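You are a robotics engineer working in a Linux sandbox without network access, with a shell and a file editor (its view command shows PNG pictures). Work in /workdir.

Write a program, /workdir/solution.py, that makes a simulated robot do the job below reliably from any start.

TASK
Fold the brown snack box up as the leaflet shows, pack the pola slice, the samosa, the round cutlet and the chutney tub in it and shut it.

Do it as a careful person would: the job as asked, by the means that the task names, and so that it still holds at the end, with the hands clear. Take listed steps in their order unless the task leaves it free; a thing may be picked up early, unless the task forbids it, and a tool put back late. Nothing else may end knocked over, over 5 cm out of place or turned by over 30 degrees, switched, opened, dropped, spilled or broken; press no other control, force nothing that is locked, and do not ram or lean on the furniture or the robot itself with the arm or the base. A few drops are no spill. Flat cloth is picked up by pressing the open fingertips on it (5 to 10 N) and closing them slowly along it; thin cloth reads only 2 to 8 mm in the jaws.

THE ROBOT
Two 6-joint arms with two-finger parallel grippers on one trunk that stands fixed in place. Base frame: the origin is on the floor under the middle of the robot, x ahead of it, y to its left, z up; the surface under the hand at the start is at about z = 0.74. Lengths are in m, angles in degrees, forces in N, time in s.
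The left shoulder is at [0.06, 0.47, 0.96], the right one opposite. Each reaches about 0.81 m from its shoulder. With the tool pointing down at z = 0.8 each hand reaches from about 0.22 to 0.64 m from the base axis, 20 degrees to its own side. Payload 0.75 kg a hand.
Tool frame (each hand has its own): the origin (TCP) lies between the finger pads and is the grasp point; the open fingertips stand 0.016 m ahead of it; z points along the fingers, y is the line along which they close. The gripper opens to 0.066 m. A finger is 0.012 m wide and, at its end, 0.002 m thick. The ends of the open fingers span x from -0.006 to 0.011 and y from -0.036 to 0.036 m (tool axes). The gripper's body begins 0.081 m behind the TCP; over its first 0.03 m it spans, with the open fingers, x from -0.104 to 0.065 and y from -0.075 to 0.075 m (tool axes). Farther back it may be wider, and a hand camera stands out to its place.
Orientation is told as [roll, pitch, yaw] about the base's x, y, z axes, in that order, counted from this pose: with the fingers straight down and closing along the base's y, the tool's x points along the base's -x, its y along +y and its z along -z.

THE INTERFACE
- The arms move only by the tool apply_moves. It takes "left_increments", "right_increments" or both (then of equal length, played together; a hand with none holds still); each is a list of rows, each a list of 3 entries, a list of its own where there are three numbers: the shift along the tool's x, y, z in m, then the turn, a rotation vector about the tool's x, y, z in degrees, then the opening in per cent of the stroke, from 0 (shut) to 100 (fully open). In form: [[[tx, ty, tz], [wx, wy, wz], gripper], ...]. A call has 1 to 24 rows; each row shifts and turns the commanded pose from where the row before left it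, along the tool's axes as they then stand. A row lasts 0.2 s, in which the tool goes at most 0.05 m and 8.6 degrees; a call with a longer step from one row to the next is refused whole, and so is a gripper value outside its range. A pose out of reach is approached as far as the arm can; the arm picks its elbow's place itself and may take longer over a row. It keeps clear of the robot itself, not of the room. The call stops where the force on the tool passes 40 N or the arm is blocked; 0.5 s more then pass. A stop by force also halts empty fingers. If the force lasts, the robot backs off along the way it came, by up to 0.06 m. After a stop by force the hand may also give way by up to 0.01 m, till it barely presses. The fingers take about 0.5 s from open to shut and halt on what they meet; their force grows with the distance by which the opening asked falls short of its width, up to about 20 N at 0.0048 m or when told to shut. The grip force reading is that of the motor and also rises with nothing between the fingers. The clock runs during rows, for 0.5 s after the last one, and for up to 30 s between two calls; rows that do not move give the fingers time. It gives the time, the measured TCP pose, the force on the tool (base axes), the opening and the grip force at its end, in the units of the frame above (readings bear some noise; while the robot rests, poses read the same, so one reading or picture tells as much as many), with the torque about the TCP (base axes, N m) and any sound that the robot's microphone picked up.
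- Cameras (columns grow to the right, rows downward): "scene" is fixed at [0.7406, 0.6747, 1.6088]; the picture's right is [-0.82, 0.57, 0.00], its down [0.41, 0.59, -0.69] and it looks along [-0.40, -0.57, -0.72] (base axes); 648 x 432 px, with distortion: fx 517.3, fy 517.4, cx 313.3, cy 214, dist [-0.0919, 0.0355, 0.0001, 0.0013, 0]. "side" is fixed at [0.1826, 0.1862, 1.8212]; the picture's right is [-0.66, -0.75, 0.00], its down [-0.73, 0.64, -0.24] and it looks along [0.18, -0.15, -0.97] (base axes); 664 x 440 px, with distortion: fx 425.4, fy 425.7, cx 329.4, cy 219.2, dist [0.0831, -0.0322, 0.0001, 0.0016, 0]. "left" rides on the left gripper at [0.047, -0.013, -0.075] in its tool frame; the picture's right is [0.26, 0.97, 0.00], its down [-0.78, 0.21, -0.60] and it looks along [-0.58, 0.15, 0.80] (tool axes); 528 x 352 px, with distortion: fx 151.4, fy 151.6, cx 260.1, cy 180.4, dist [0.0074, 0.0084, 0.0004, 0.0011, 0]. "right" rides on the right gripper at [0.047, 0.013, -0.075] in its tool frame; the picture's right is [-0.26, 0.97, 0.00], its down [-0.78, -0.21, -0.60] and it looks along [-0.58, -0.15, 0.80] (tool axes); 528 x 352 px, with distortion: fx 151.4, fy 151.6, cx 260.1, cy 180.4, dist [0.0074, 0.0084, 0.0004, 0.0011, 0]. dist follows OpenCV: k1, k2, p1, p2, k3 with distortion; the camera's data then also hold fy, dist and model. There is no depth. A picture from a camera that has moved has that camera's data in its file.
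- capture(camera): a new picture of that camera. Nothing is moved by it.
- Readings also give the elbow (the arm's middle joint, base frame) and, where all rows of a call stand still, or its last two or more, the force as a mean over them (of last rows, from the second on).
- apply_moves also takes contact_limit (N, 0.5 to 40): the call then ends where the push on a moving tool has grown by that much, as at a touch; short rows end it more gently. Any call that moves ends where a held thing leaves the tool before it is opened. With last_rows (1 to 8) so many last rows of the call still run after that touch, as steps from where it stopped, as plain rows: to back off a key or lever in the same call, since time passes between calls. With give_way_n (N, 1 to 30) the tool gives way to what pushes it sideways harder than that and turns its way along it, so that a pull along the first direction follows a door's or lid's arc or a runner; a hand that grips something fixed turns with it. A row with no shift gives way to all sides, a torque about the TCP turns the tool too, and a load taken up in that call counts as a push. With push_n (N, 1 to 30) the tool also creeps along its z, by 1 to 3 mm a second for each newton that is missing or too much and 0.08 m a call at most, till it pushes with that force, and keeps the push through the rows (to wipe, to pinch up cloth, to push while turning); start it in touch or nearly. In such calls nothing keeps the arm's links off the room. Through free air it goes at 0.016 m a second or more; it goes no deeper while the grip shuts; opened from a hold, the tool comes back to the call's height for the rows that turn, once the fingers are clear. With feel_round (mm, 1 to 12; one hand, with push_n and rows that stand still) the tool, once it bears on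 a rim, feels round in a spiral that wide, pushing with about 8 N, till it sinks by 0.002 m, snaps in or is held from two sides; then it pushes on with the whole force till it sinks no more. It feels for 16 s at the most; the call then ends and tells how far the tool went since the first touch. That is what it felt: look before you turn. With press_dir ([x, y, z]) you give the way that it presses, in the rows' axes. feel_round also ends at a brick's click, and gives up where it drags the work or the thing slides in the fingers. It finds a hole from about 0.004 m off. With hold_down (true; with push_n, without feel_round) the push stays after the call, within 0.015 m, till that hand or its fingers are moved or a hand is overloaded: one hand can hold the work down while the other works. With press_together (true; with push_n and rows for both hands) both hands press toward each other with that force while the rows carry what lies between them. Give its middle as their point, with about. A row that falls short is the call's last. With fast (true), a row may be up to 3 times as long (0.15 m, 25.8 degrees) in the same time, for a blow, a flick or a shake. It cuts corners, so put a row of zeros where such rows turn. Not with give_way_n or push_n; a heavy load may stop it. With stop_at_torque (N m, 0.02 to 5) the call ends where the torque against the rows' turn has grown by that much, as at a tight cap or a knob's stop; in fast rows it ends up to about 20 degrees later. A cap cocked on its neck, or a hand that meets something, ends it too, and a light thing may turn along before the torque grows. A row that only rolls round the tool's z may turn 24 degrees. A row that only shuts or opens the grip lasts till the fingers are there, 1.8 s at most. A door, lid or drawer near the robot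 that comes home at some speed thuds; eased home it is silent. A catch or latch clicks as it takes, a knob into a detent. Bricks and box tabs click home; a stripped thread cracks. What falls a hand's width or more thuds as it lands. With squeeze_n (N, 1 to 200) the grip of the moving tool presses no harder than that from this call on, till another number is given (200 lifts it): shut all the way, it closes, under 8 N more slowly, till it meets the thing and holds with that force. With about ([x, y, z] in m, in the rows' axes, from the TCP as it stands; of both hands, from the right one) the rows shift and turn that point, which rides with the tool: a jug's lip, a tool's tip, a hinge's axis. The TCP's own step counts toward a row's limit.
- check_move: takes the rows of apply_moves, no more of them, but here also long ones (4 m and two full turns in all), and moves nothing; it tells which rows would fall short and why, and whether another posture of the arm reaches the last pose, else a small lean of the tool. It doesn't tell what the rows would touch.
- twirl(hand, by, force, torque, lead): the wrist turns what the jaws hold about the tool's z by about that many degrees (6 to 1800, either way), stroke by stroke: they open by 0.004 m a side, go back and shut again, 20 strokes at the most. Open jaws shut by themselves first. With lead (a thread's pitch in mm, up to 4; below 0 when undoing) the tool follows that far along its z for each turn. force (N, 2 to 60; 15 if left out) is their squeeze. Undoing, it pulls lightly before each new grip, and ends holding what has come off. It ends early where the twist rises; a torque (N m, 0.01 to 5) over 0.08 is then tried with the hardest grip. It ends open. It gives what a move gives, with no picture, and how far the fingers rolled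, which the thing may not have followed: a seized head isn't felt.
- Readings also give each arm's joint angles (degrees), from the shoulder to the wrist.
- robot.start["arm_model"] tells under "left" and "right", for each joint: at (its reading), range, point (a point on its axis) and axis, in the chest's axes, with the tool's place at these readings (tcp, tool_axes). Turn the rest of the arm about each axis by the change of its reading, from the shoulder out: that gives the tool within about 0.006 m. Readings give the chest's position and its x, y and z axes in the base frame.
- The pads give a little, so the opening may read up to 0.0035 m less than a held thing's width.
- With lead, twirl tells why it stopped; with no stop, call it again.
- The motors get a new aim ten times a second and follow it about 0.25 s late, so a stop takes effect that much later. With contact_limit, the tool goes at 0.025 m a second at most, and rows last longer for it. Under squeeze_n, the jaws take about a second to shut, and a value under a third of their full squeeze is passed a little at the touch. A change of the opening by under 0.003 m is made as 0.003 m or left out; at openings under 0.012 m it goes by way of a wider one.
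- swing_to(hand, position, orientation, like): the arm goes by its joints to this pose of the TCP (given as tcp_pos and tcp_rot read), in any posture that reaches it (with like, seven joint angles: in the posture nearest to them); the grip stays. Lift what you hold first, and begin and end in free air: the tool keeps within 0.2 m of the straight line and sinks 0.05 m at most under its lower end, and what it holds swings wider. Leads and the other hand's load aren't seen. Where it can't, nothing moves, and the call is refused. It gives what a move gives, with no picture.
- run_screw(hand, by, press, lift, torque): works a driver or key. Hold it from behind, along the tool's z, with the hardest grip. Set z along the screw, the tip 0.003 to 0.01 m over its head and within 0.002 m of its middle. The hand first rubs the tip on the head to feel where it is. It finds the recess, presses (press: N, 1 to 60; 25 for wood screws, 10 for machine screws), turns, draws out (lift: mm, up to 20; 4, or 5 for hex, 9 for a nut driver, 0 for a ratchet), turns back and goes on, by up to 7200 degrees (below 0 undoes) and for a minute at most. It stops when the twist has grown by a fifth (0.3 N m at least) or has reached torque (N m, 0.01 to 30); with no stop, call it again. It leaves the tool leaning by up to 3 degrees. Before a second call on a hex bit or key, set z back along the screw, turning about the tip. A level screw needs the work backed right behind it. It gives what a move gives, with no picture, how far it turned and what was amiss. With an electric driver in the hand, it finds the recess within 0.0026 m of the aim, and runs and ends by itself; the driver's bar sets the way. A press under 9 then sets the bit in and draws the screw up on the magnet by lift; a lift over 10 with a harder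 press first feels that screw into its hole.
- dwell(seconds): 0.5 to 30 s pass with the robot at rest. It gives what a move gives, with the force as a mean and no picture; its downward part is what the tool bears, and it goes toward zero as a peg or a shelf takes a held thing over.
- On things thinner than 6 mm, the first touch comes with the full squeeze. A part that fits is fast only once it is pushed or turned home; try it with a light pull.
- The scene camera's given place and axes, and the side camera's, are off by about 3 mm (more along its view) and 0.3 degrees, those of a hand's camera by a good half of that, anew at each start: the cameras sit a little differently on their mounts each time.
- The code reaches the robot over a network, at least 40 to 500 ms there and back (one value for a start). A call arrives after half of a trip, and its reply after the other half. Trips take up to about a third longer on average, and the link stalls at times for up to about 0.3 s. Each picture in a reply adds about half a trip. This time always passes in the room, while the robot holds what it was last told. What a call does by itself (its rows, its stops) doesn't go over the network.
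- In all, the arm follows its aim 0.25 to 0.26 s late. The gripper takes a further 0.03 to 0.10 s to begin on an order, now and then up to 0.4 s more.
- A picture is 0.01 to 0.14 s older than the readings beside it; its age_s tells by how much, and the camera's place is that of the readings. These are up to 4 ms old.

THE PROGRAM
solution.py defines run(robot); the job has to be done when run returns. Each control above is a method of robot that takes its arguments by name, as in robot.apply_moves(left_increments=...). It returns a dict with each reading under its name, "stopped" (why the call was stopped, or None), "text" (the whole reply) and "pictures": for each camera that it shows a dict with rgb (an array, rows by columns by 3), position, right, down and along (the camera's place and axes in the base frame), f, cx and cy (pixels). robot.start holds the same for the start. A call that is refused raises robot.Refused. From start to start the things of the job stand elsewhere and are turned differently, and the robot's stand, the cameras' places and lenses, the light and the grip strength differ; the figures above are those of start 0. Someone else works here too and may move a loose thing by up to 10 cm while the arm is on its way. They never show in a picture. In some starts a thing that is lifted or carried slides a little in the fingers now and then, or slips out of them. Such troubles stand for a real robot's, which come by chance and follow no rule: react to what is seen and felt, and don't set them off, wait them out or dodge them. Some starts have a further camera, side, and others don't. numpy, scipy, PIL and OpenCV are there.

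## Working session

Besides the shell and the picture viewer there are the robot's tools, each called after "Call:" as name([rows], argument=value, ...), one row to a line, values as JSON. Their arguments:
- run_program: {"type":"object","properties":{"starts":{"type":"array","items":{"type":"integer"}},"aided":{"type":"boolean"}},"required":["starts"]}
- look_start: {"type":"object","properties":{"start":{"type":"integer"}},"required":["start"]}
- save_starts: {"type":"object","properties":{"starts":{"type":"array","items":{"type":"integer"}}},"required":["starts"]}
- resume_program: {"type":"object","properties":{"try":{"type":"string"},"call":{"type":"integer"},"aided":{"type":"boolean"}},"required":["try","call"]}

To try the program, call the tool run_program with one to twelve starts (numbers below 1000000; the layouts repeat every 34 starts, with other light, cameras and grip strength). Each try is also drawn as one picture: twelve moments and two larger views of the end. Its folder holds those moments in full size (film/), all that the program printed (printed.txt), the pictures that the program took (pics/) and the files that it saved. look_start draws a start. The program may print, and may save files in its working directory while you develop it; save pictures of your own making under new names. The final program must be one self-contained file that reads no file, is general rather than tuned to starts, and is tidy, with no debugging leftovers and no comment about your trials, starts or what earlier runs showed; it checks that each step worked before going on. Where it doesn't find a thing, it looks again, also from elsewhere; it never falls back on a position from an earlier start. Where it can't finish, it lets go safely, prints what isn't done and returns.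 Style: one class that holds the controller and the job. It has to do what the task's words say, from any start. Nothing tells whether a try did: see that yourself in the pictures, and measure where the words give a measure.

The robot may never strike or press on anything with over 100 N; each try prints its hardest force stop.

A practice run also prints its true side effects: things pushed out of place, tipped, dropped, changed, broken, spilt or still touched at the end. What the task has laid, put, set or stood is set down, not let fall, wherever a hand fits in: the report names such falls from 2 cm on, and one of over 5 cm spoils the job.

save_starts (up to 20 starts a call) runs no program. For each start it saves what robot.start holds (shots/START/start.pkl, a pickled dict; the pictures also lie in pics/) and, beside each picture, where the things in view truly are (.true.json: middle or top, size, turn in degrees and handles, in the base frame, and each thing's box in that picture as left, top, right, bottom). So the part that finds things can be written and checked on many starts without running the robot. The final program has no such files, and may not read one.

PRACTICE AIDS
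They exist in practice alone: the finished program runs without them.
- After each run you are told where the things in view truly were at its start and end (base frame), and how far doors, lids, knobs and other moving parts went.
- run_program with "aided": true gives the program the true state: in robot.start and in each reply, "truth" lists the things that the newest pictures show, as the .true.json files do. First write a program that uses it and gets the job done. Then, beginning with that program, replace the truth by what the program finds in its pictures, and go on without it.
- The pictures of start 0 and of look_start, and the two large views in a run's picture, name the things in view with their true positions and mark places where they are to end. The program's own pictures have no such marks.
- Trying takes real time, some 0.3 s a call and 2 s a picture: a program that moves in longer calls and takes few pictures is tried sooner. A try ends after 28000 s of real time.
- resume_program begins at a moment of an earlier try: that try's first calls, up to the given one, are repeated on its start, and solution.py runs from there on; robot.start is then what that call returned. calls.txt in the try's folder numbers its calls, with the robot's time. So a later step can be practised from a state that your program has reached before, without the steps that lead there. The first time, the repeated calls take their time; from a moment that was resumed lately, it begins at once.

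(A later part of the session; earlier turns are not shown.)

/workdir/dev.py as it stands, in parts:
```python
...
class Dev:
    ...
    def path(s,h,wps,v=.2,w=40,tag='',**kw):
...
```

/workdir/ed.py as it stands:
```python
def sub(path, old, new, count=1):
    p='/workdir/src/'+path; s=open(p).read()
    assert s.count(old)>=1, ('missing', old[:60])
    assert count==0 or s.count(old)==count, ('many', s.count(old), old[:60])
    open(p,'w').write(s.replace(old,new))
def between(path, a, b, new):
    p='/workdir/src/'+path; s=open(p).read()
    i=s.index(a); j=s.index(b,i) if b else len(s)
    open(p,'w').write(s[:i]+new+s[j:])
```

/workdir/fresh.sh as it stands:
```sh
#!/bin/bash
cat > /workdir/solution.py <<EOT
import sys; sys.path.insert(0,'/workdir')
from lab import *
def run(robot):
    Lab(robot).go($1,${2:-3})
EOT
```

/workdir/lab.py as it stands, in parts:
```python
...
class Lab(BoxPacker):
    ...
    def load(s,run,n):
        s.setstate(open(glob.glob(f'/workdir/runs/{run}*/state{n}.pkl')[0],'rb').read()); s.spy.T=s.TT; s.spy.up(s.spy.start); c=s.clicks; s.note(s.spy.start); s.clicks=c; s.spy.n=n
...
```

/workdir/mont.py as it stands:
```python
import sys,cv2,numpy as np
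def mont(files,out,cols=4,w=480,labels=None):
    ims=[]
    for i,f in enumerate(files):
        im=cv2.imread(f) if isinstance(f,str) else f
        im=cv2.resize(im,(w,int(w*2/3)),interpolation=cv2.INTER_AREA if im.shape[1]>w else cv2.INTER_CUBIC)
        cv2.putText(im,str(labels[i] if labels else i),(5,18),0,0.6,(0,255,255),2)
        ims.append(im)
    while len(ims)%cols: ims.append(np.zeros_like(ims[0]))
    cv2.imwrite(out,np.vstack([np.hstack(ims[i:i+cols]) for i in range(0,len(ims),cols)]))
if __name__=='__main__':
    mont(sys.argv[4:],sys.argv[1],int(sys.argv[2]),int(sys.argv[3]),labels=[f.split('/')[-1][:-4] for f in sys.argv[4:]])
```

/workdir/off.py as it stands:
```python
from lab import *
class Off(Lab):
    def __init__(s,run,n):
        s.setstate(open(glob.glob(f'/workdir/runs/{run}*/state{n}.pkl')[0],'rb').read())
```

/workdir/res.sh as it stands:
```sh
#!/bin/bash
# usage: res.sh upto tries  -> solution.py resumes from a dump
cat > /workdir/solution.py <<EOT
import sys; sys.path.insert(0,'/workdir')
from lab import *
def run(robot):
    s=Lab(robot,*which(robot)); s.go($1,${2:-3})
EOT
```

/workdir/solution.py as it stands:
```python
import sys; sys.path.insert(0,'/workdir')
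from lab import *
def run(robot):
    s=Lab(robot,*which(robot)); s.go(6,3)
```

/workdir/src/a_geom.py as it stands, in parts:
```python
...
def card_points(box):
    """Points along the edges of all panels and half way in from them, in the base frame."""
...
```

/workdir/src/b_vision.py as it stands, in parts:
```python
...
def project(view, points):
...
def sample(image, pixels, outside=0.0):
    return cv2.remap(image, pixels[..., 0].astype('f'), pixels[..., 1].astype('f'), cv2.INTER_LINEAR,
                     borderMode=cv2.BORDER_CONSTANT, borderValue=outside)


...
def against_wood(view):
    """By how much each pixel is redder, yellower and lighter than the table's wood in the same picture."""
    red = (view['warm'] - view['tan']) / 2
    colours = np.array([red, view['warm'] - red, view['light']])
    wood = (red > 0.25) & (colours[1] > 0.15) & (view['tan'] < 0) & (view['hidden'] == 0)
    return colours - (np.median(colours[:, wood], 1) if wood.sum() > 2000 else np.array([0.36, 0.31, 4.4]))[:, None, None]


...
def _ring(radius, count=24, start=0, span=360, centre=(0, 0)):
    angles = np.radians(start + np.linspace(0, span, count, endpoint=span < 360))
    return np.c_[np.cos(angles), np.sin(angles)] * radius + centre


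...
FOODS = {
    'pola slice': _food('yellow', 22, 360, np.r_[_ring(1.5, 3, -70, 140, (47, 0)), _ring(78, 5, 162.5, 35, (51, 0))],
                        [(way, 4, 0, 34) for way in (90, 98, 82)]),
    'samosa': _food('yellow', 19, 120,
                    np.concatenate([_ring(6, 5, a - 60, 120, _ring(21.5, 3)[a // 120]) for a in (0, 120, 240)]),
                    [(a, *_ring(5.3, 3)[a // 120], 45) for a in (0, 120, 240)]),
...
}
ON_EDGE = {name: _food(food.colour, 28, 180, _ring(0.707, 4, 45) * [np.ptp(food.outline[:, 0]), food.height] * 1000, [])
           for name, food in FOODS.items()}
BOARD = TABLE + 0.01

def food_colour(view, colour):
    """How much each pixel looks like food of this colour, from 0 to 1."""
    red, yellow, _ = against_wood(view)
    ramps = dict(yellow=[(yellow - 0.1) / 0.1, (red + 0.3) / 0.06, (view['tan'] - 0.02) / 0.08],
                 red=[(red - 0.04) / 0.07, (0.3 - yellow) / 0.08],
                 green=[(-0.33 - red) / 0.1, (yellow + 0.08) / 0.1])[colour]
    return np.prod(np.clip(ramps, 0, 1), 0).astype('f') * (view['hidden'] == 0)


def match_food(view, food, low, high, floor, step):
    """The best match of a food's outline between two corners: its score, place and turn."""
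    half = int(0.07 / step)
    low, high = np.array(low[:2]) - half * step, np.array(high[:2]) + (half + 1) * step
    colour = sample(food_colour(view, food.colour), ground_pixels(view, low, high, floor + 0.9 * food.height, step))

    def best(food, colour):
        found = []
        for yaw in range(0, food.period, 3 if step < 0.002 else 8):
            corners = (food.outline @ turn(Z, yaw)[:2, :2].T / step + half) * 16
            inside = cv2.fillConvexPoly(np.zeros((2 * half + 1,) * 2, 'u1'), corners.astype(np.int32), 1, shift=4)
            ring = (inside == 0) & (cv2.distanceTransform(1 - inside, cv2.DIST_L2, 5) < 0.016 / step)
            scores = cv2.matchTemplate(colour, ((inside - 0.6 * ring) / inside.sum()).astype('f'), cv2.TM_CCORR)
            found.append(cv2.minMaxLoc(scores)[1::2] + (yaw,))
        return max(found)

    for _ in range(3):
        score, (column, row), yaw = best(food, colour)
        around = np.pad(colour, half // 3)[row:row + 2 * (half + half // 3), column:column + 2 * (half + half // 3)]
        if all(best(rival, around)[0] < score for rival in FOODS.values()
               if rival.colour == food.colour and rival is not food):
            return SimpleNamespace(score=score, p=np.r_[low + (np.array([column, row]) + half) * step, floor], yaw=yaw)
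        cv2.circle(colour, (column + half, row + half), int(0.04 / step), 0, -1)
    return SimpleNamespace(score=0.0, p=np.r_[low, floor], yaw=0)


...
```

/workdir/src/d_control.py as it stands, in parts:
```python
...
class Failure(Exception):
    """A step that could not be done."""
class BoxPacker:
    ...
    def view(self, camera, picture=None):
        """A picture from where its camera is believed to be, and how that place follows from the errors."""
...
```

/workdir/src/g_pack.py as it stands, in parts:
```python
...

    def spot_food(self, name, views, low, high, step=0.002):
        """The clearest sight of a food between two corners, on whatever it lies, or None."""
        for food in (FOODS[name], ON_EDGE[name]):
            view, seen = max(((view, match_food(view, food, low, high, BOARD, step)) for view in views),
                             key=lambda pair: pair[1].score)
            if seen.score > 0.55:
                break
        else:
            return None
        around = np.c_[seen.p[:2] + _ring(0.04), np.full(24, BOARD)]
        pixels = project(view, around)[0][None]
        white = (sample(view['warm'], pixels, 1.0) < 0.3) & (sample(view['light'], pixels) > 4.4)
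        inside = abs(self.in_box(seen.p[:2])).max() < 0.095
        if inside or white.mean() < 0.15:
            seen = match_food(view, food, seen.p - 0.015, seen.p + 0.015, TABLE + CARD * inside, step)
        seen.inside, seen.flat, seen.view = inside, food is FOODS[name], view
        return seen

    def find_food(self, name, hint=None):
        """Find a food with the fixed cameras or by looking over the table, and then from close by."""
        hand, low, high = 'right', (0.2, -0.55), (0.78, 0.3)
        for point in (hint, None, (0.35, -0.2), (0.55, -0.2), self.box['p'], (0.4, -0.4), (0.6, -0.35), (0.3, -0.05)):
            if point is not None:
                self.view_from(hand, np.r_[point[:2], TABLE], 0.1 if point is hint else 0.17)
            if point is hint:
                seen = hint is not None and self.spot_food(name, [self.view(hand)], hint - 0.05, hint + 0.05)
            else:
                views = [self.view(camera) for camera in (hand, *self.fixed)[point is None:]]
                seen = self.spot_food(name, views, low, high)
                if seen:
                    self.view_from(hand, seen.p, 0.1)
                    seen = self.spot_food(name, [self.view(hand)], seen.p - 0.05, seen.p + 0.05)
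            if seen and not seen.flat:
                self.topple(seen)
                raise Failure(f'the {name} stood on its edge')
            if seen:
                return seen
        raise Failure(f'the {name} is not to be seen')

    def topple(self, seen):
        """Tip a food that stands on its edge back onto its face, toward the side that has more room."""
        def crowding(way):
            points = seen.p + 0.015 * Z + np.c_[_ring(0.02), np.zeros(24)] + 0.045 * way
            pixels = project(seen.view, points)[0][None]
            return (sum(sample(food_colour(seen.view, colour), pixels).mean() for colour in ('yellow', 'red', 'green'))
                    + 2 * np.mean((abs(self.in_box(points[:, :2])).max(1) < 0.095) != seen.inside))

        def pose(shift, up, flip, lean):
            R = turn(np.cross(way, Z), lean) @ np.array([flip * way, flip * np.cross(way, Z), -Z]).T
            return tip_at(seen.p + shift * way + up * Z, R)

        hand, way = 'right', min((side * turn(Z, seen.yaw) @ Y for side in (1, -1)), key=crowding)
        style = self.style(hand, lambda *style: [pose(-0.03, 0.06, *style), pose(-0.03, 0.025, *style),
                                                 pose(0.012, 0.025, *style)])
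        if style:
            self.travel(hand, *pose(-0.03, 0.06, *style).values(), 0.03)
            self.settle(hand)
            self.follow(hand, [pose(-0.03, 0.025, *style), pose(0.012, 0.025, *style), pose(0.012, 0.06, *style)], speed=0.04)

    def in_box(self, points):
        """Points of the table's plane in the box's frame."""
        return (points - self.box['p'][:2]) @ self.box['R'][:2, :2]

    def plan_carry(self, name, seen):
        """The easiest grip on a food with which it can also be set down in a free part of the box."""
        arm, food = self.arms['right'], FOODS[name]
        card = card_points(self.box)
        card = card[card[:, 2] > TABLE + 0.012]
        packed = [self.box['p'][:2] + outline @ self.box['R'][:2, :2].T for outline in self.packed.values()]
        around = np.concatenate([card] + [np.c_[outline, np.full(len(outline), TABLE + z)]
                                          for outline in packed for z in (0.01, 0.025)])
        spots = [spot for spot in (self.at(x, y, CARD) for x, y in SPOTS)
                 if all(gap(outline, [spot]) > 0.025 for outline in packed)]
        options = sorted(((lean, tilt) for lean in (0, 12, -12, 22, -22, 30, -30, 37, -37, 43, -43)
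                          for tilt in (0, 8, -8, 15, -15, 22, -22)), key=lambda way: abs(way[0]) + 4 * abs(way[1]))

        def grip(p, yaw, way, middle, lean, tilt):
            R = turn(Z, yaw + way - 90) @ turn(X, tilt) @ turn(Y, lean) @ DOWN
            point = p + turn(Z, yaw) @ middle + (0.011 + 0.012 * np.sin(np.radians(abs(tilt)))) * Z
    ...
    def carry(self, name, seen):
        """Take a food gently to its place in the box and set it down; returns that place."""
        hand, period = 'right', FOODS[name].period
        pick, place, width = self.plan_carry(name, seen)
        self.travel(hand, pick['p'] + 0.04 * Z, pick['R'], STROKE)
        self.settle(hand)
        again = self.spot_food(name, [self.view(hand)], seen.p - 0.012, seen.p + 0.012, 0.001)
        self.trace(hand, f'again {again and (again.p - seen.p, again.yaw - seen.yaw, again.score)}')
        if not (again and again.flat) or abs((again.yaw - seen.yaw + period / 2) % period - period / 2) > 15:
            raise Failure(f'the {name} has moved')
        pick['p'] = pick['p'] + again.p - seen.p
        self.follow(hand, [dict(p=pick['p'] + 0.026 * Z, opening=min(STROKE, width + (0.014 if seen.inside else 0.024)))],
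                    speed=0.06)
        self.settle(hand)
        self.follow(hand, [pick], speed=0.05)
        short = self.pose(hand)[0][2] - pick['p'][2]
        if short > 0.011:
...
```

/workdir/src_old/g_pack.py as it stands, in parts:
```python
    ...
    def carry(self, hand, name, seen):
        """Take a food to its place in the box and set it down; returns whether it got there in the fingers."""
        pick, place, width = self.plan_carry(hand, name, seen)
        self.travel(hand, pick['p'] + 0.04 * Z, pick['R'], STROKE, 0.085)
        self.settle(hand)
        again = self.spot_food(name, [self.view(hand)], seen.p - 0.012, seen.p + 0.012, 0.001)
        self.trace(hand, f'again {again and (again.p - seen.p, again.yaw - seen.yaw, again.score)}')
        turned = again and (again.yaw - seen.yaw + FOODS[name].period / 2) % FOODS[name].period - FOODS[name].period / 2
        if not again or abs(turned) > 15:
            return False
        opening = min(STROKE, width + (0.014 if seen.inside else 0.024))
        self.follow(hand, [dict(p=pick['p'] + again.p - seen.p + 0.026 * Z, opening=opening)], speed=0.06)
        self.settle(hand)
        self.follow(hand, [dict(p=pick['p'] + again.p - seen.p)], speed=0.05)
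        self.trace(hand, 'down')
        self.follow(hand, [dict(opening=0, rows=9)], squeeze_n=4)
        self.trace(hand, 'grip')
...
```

View /workdir/v/m.png

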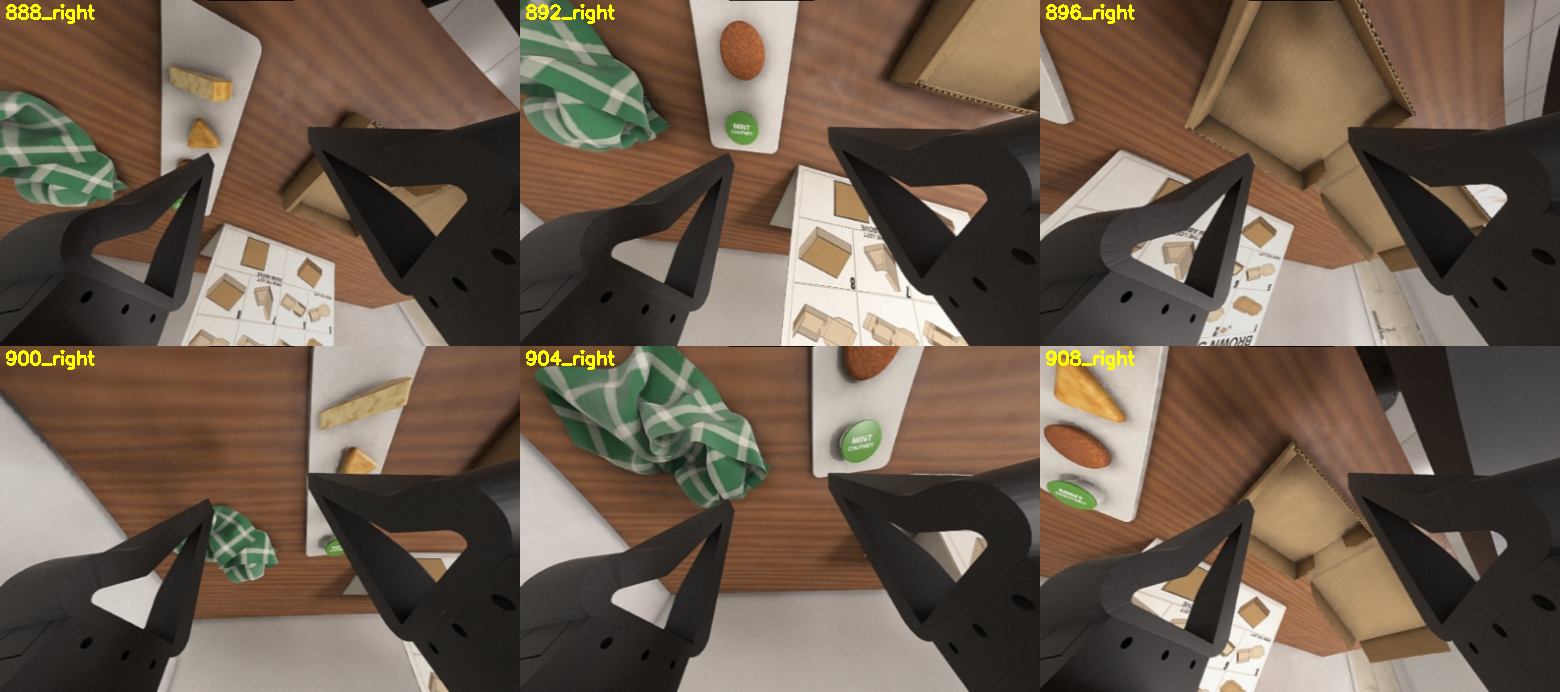

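```bash
cd /workdir && sed -n '/^def make_view/,/^def /p;/^def against_wood/,/^def /p' src/b_vision.py; cat > /tmp/t2.py <<'E'
import sys,json; sys.path.insert(0,'/workdir')
from off import *
def pic(f):
    j=json.load(open(f[:-4]+'.json')); j['rgb']=cv2.imread(f)[...,::-1].copy(); return j
f='/workdir/runs/124_start1/pics/888_right.png'; print(json.load(open(f[:-4]+'.json')).keys())
s=Off('124_start1',807)
s.reading=dict(right_opening=.066)
for f,pts in (('888',[(195,82),(205,85),(222,92),(205,137),(360,125),(300,195),(100,30),(200,30)]),('900',[(350,70),(380,55),(400,48),(362,116),(100,30),(360,20)])):
    v=s.view('right',pic(f'/workdir/runs/124_start1/pics/{f}_right.png'))
    r,y,l=against_wood(v)
    for x,yy in pts: print(f,x,yy,v['rgb'][yy,x],np.round([r[yy,x],y[yy,x],l[yy,x],v['tan'][yy,x],v['warm'][yy,x],food_colour(v,'yellow')[yy,x]],2))
E
python3 /tmp/t2.py 2>&1 | tail -16
```

```text
def make_view(picture, mount=None, opening=0.0, laden=False):
    """A picture with its camera and colour measures; mount is a hand camera's pose in the tool frame."""
    position, axes = camera_pose(picture)
    tool = None if mount is None else (position - axes.T @ mount[1] @ mount[0], axes.T @ mount[1])
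    smooth = cv2.GaussianBlur(picture['rgb'].astype('f'), (0, 0), 0.7)
    red, green, blue = np.moveaxis(np.log(smooth + 10), -1, 0)
    view = dict(position=position, axes=axes,
                focus=np.array([picture['f'], picture.get('fy', picture['f'])]),
                centre=np.array([picture['cx'], picture['cy']]),
                dist=np.array(picture.get('dist', [0] * 5), float),
                rgb=smooth, tan=2 * green - red - blue, warm=red - blue, light=green,
                hidden=np.zeros(red.shape, 'f'), tool=tool)
    if tool is not None:
        for side in (-1, 1):
            corners = tool[0] + finger_points(side, opening) @ tool[1].T
            between = np.concatenate([corners[:, None] * t + corners * (1 - t) for t in (0, 0.25, 0.5)])
            pixels, _ = project(view, between.reshape(-1, 3))
            cv2.fillConvexPoly(view['hidden'], cv2.convexHull(np.round(pixels).astype(np.int32)), 1)
        if laden:
            pixels, _ = project(view, tool[0] + np.c_[_ring(0.045), np.full(24, 0.005)] @ tool[1].T)
            cv2.fillConvexPoly(view['hidden'], cv2.convexHull(np.round(pixels).astype(np.int32)), 1)
        view['hidden'] = cv2.dilate(view['hidden'], np.ones((7, 7)))
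    view['card'], view['brown'], view['known'] = materials(view)
    return view


def project(view, points):
def against_wood(view):
    """By how much each pixel is redder, yellower and lighter than the table's wood in the same picture."""
    red = (view['warm'] - view['tan']) / 2
    colours = np.array([red, view['warm'] - red, view['light']])
    wood = (red > 0.25) & (colours[1] > 0.15) & (view['tan'] < 0) & (view['hidden'] == 0)
    return colours - (np.median(colours[:, wood], 1) if wood.sum() > 2000 else np.array([0.36, 0.31, 4.4]))[:, None, None]


def materials(view):
dict_keys(['position', 'right', 'down', 'along', 'f', 'cx', 'cy', 'fy', 'dist', 'model', 'age_s'])
888 195 82 [156.0279 135.444   92.741 ] [-0.21  0.07  0.49  0.22  0.48  0.  ]
888 205 85 [161.9685 140.3191  98.5094] [-0.2   0.05  0.52  0.19  0.46  0.  ]
888 222 92 [194.7141 142.2585  59.1319] [-0.04  0.51  0.54  0.49  1.09  1.  ]
888 205 137 [158.2575 112.4283  51.4093] [-0.02  0.41  0.32  0.37  1.01  1.  ]
888 360 125 [83.2845 59.348  37.3502] [-0.04  0.1  -0.25  0.09  0.68  0.  ]
888 300 195 [89.4091 64.6884 41.0854] [-0.05  0.1  -0.18  0.09  0.67  0.02]
888 100 30 [101.2646  68.2128  45.8174] [ 0.01  0.06 -0.13 -0.02  0.69  0.  ]
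888 200 30 [149.7897 141.007  131.5189] [-0.28 -0.21  0.53  0.01  0.12  0.  ]
900 350 70 [182.3505 158.1374 109.938 ] [-0.22  0.03  0.66  0.2   0.47  0.  ]
900 380 55 [174.1385 146.8374  98.3325] [-0.2   0.06  0.59  0.21  0.53  0.  ]
900 400 48 [175.996  148.8963 101.4456] [-0.2   0.05  0.61  0.2   0.51  0.  ]
900 362 116 [207.6163 166.2559 103.4767] [-0.14  0.13  0.71  0.23  0.65  0.34]
900 100 30 [113.1125  76.1556  52.7826] [ 0.    0.01 -0.01 -0.04  0.67  0.  ]
900 360 20 [184.1169 176.8715 167.1482] [-0.32 -0.25  0.77  0.02  0.09  0.  ]
```

```bash
cd /workdir && cat > /tmp/e.py <<'E'
from ed import *
sub('b_vision.py','''def food_colour(view, colour):
    """How much each pixel looks like food of this colour, from 0 to 1."""
    red, yellow, _ = against_wood(view)
    ramps = dict(yellow=[(yellow - 0.1) / 0.1, (red + 0.3) / 0.06, (view['tan'] - 0.02) / 0.08],
''','''def food_colour(view, food):
    """How much each pixel looks like this food, from 0 to 1; a cut face is paler than a crust."""
    red, yellow, _ = against_wood(view)
    ramps = dict(yellow=[yellow / 0.1 + (-1 if food.grips else 1), (red + 0.3) / 0.06, (view['tan'] - 0.02) / 0.08],
''')
sub('b_vision.py',"(yellow + 0.08) / 0.1])[colour]","(yellow + 0.08) / 0.1])[food.colour]")
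sub('b_vision.py',"food_colour(view, food.colour)","food_colour(view, food)")
sub('g_pack.py',"sample(food_colour(seen.view, colour), pixels).mean() for colour in ('yellow', 'red', 'green'))","sample(food_colour(seen.view, food), pixels).mean() for food in FOODS.values())")
sub('g_pack.py','''        for food in (FOODS[name], ON_EDGE[name]):
''','''        for food, clear in ((FOODS[name], 0), (ON_EDGE[name], 0.03)):
''')
sub('g_pack.py','''            if seen.score > 0.55:
''','''            if seen.score > 0.55 and np.linalg.norm((card_points(self.box) - seen.p)[:, :2], axis=1).min() >= clear:
''')
E
python3 /tmp/e.py; sed -n '/^def card_points/,/^def /p' src/a_geom.py; cat >> /tmp/t2.py <<'E'
for f in sorted(glob.glob('/workdir/runs/124_start1/pics/*.png'))[-22:]:
    n=f.split('_')[-1][:-4]; v=s.view(n,pic(f))
    print(f[-14:],[x and (round(x.score,2),I(x.p[:2]*1e3),x.yaw,x.flat) for name in FOODS for x in [s.spot_food(name,[v],(0.2,-.55),(.78,.3))]][:2])
E
sed -i 's/^for f,pts in/for f,pts in () and/' /tmp/t2.py; python3 /tmp/t2.py 2>&1 | tail -22
```

```text
def card_points(box):
    """Points along the edges of all panels and half way in from them, in the base frame."""
    points = []
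    for name, (R, t) in panel_frames(box).items():
        rim = RIM_POINT[RIM_PANEL == NAMES.index(name)]
        points.append(np.r_[rim, (rim[::2] + rim.mean(0)) / 2] @ R.T + t)
    return np.concatenate(points)


FINGER = np.array([(x, y, z) for xs, ys, z in (((-2, 8), (0, 2), 16), ((-15, 25), (5, 26), -40),
                                               ((-17, 31), (6, 29), -55), ((-10, 24), (7, 29), -66))
                   for x in xs for y in ys]) / 1000


def finger_points(side, opening):
s/882_side.png [(0.78, '356,-266', 104, False), (0.82, '424,-250', 88, True)]
/884_right.png [None, None]
/885_scene.png [(0.72, '348,-242', 96, False), (0.66, '424,-244', 96, True)]
s/886_side.png [None, (0.82, '350,-250', 112, False)]
/888_right.png [(0.79, '358,-272', 104, False), (0.85, '424,-252', 88, True)]
/889_scene.png [(0.81, '350,-250', 96, False), (0.71, '422,-244', 88, True)]
s/890_side.png [(0.61, '356,-264', 112, False), (0.77, '354,-264', 104, False)]
/892_right.png [None, None]
/893_scene.png [(0.78, '350,-246', 96, False), (0.76, '422,-244', 88, True)]
s/894_side.png [(0.79, '356,-266', 104, False), (0.83, '424,-250', 88, True)]
/896_right.png [None, None]
/897_scene.png [None, (0.58, '422,-244', 96, True)]
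s/898_side.png [None, (0.57, '424,-254', 56, False)]
/900_right.png [(0.77, '360,-276', 104, False), (0.72, '356,-260', 104, False)]
/901_scene.png [(0.78, '350,-246', 96, False), (0.76, '422,-244', 88, True)]
s/902_side.png [(0.78, '356,-266', 104, False), (0.82, '424,-250', 88, True)]
/904_right.png [None, None]
/905_scene.png [(0.79, '350,-246', 96, False), (0.75, '422,-244', 88, True)]
s/906_side.png [(0.79, '356,-266', 104, False), (0.83, '424,-250', 88, True)]
/908_right.png [None, (0.92, '418,-248', 88, True)]
/909_scene.png [(0.57, '350,-240', 96, False), (0.76, '422,-244', 88, True)]
s/910_side.png [None, (0.82, '424,-250', 88, True)]
```

```bash
cd /workdir && cat > /tmp/e.py <<'E'
from ed import *
sub('g_pack.py','''            if seen.score > 0.55 and np.linalg.norm((card_points(self.box) - seen.p)[:, :2], axis=1).min() >= clear:
''','''            if seen.score > 0.55 and np.linalg.norm((self.walls() - seen.p)[:, :2], axis=1).min() >= clear:
''')
sub('g_pack.py','''    def spot_food(''','''    def walls(self):
        """Points of the card that stands up from the table."""
        card = card_points(self.box)
        return card[card[:, 2] > TABLE + 0.012]

    def spot_food(''')
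sub('g_pack.py','''        card = card_points(self.box)
        card = card[card[:, 2] > TABLE + 0.012]
        packed =''','''        packed =''')
sub('g_pack.py','''np.concatenate([card] + [np.c_[outline, np.full(len(outline), TABLE + z)]
                                          for''','''np.concatenate([self.walls()] + [np.c_[outline, np.full(len(outline), TABLE + z)]
                                                  for''')
E
python3 /tmp/e.py; ./res.sh 13 5; grep -E "^(806|807|808) " runs/124_start1/calls.txt
```

```text
806 1324.2 s capture
807 1324.4 s capture
808 1327.6 s apply_moves
```

Call:
resume_program(try="runs/124_start1", call=807, aided=true)

```text
start 1: the program ran to its end; ended at 1520 s after 164 calls; force stops 2, the hardest at 41 N; side effects: none; picture: runs/126_start1/film.png
truly, at the start (base frame, m): brown snack box middle [0.453, 0.095, 0.741], turned -8.0 degrees; pola slice middle [0.338, -0.275, 0.761], turned 97.0 degrees; brown snack box inside top [0.453, 0.097, 0.743], turned -8.0 degrees; samosa middle [0.42, -0.265, 0.759], turned 97.0 degrees; round cutlet middle [0.504, -0.255, 0.759], turned -83.0 degrees; chutney tub middle [0.587, -0.245, 0.761], turned 97.0 degrees; brown snack box left side middle [0.333, 0.113, 0.741], turned to 0.0 degrees (shut 90.0, open 0.0); brown snack box left front ear middle [0.315, -0.013, 0.741], turned to -0.0 degrees (shut 90.0, open 0.0); brown snack box front wall middle [0.434, -0.029, 0.741], turned to -0.0 degrees (shut 90.0, open 0.0); brown snack box wall top middle [0.43, -0.056, 0.741], turned to -0.0 degrees (shut 90.0, open 0.0); brown snack box left back ear middle [0.352, 0.237, 0.741], turned to 0.0 degrees (shut 90.0, open 0.0); brown snack box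 inner wall middle [0.426, -0.083, 0.741], turned to 0.0 degrees (shut 90.0, open 0.0); brown snack box back wall middle [0.471, 0.22, 0.741], turned to -0.0 degrees (shut 90.0, open 0.0); brown snack box right side middle [0.572, 0.078, 0.741], turned to 0.0 degrees (shut 90.0, open 0.0); brown snack box right front ear middle [0.553, -0.048, 0.741], turned to -0.0 degrees (shut 90.0, open 0.0); small white board middle [0.462, -0.26, 0.745], turned 97.0 degrees
truly, at the end (base frame, m): brown snack box middle [0.387, 0.035, 0.741], turned 1.0 degrees; pola slice middle [0.32, -0.289, 0.763], turned 126.0 degrees; brown snack box inside top [0.387, 0.037, 0.743], turned 1.0 degrees; samosa middle [0.423, -0.258, 0.759], turned 117.0 degrees; round cutlet middle [0.504, -0.255, 0.759], turned -83.0 degrees; chutney tub middle [0.587, -0.245, 0.761], turned 97.0 degrees; small white board middle [0.463, -0.26, 0.745], turned 97.0 degrees; brown snack box left front ear middle [0.321, -0.064, 0.766], turned to 89.6 degrees (shut 90.0, open 0.0); brown snack box wall top middle [0.388, -0.063, 0.79], turned to 80.8 degrees (shut 90.0, open 0.0); brown snack box front wall middle [0.388, -0.067, 0.766], turned to 89.5 degrees (shut 90.0, open 0.0); brown snack box inner wall middle [0.388, -0.06, 0.767], turned to 98.2 degrees (shut 90.0, open 0.0); brown snack box right front ear middle [0.456, -0.063, 0.766], turned to 89.6 degrees (shut 90.0, open 0.0); brown snack box lid flap middle [0.384, 0.346, 0.881], turned to 57.6 degrees (shut 90.0, open 0.0); brown snack box left side middle [0.291, 0.034, 0.766], turned to 89.5 degrees (shut 90.0, open 0.0); green napkin middle [0.588, -0.464, 0.763], its own corners [[0.603, -0.467, 0.741], [0.621, -0.36, 0.741], [0.556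, -0.395, 0.754], [0.571, -0.583, 0.741]], 23% lying open; brown snack box right side middle [0.484, 0.036, 0.766], turned to 88.7 degrees (shut 90.0, open 0.0)
truly, parts that move: brown snack box left side turns from 90 (shut) to 0 (open) degrees: 0 at the start, 0 to 152.9 on the way, 89.5 at the end; brown snack box left front ear turns from 90 (shut) to 0 (open) degrees: -0 at the start, -52.3 to 152.6 on the way, 89.6 at the end; brown snack box front wall turns from 90 (shut) to 0 (open) degrees: -0 at the start, -0.3 to 90.5 on the way, 89.5 at the end; brown snack box wall top turns from 90 (shut) to 0 (open) degrees: -0 at the start, -0.6 to 81.7 on the way, 80.8 at the end; brown snack box left back ear turns from 90 (shut) to 0 (open) degrees: 0 at the start, -52.3 to 158.4 on the way, 89.6 at the end; brown snack box inner wall turns from 90 (shut) to 0 (open) degrees: 0 at the start, -0.1 to 119.1 on the way, 98.2 at the end; brown snack box back wall turns from 90 (shut) to 0 (open) degrees: -0 at the start, -0.5 to 90.3 on the way, 31.1 at the end; brown snack box right side turns from 90 (shut) to 0 (open) degrees: 0 at the start, 0 to 147 on the way, 88.7 at the end
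```

```bash
cd /workdir && cut -c1-140 runs/126_start1/out.txt | grep -v FIT | head -40; r=runs/126_start1/pics; ls $r | grep png | tr '\n' ' ' | cut -c1-600;  python3 mont.py v/m.png 4 420 $(ls $r/*right.png | tail -24 | head -8)
```

```text
== packing the pola slice
819 TROUBLE Failure('the pola slice stood on its edge') l -81,564,263 e 0,-2,3 F 1,2,0 o 65.9 
    find_food < pack < attempt
839 TROUBLE Failure('the pola slice stood on its edge') l -80,564,263 e 0,-3,3 F 1,1,0 o 65.9 
    find_food < pack < attempt
883 TROUBLE Failure('the pola slice is not to be seen') l -81,563,263 e 0,-3,3 F 0,0,0 o 65.9 
    find_food < pack < attempt
927 TROUBLE Failure('the pola slice is not to be seen') l -81,563,263 e 0,-3,3 F 0,0,0 o 65.9 
    find_food < pack < attempt
971 TROUBLE Failure('the pola slice is not to be seen') l -82,563,263 e 0,-3,3 F -1,0,-1 o 65.9 
    find_food < pack < attempt
GAVE UP
1001_right.png 1003_right.png 1004_scene.png 1005_side.png 1007_right.png 1009_right.png 1010_scene.png 1011_side.png 1013_right.png 1015_right.png 1016_scene.png 1017_side.png 1019_right.png 1021_right.png 1022_scene.png 1023_side.png 1025_right.png 1027_right.png 1028_scene.png 1029_side.png 1031_right.png 867_side.png 869_right.png 870_scene.png 871_side.png 873_right.png 882_scene.png 883_side.png 885_right.png 886_scene.png 887_side.png 889_right.png 890_scene.png 891_side.png 893_right.png 902_scene.png 903_side.png 905_right.png 906_scene.png 907_side.png 909_right.png 910_scene.png 911
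```

View /workdir/v/m.png

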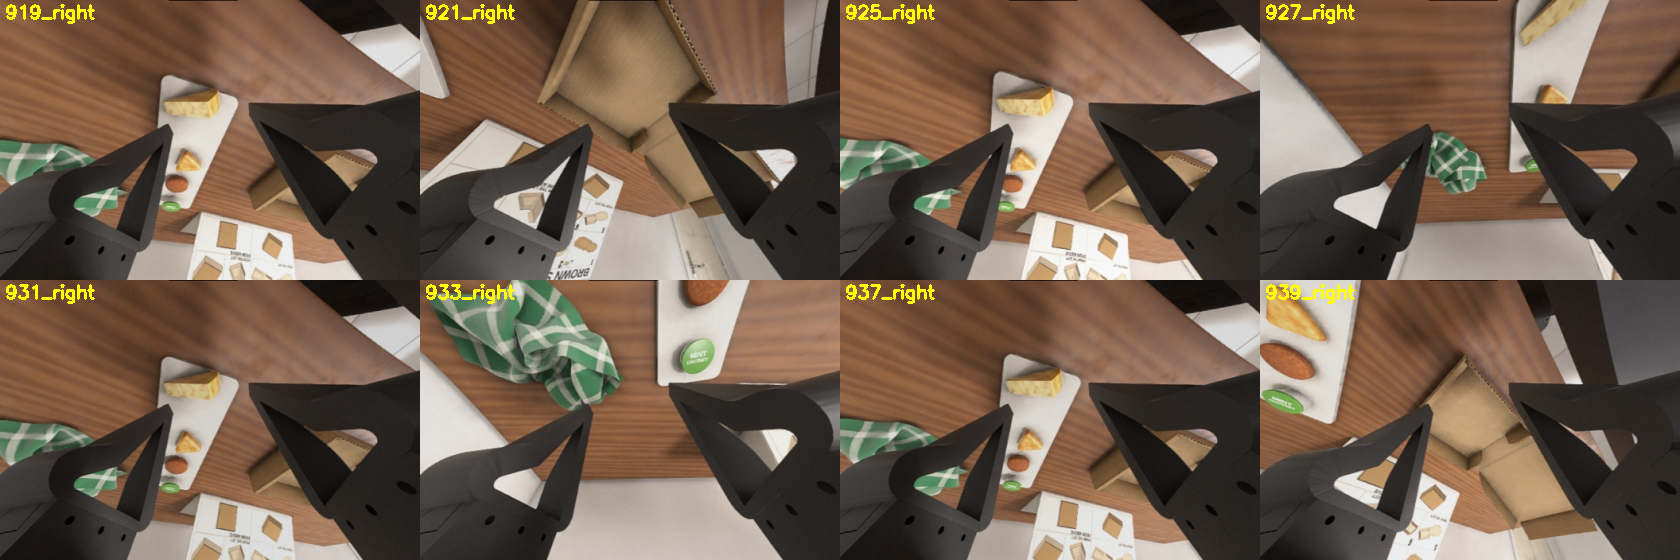

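```bash
cd /workdir && mkdir -p keep && cp src/g_pack.py keep/g_pack_edge.py && cp src/b_vision.py keep/b_vision_edge.py && cat > /tmp/e.py <<'E'
from ed import *
between('b_vision.py','ON_EDGE = ','BOARD = ','')
sub('b_vision.py','from 0 to 1; a cut face is paler than a crust.','from 0 to 1.')
sub('b_vision.py','yellow / 0.1 + (-1 if food.grips else 1)','(yellow - 0.1) / 0.1')
between('g_pack.py','    def walls','    def find_food','''    def spot_food(self, name, views, low, high, step=0.002):
        """The clearest sight of a food between two corners, on whatever it lies, or None."""
        view, seen = max(((view, match_food(view, FOODS[name], low, high, BOARD, step)) for view in views),
                         key=lambda pair: pair[1].score)
        if seen.score < 0.55:
            return None
        around = np.c_[seen.p[:2] + _ring(0.04), np.full(24, BOARD)]
        pixels = project(view, around)[0][None]
        white = (sample(view['warm'], pixels, 1.0) < 0.3) & (sample(view['light'], pixels) > 4.4)
        inside = abs(self.in_box(seen.p[:2])).max() < 0.095
        if inside or white.mean() < 0.15:
            seen = match_food(view, FOODS[name], seen.p - 0.015, seen.p + 0.015, TABLE + CARD * inside, step)
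        seen.inside = inside
        return seen

''')
sub('g_pack.py','''            if seen and not seen.flat:
                self.topple(seen)
                raise Failure(f'the {name} stood on its edge')
''','')
between('g_pack.py','    def topple','    def in_box','')
sub('g_pack.py',"if not (again and again.flat) or abs(","if not again or abs(")
sub('g_pack.py','''        packed = [self''','''        card = card_points(self.box)
        packed = [self''')
sub('g_pack.py','''np.concatenate([self.walls()] + [np.c_[outline, np.full(len(outline), TABLE + z)]
                                                  for outline in packed for z in (0.01, 0.025)])''','''np.concatenate([card[card[:, 2] > TABLE + 0.012]] + [np.c_[outline, np.full(len(outline), TABLE + z)]
                                                                      for outline in packed for z in (0.01, 0.025)])''')
E
python3 /tmp/e.py; grep -n "ON_EDGE\|walls()\|\.flat" src/*; python3 -c "import lab"; ./fresh.sh 13 5
```

```text
src/b_vision.py:126:    keep = np.flatnonzero(edge | level)
```

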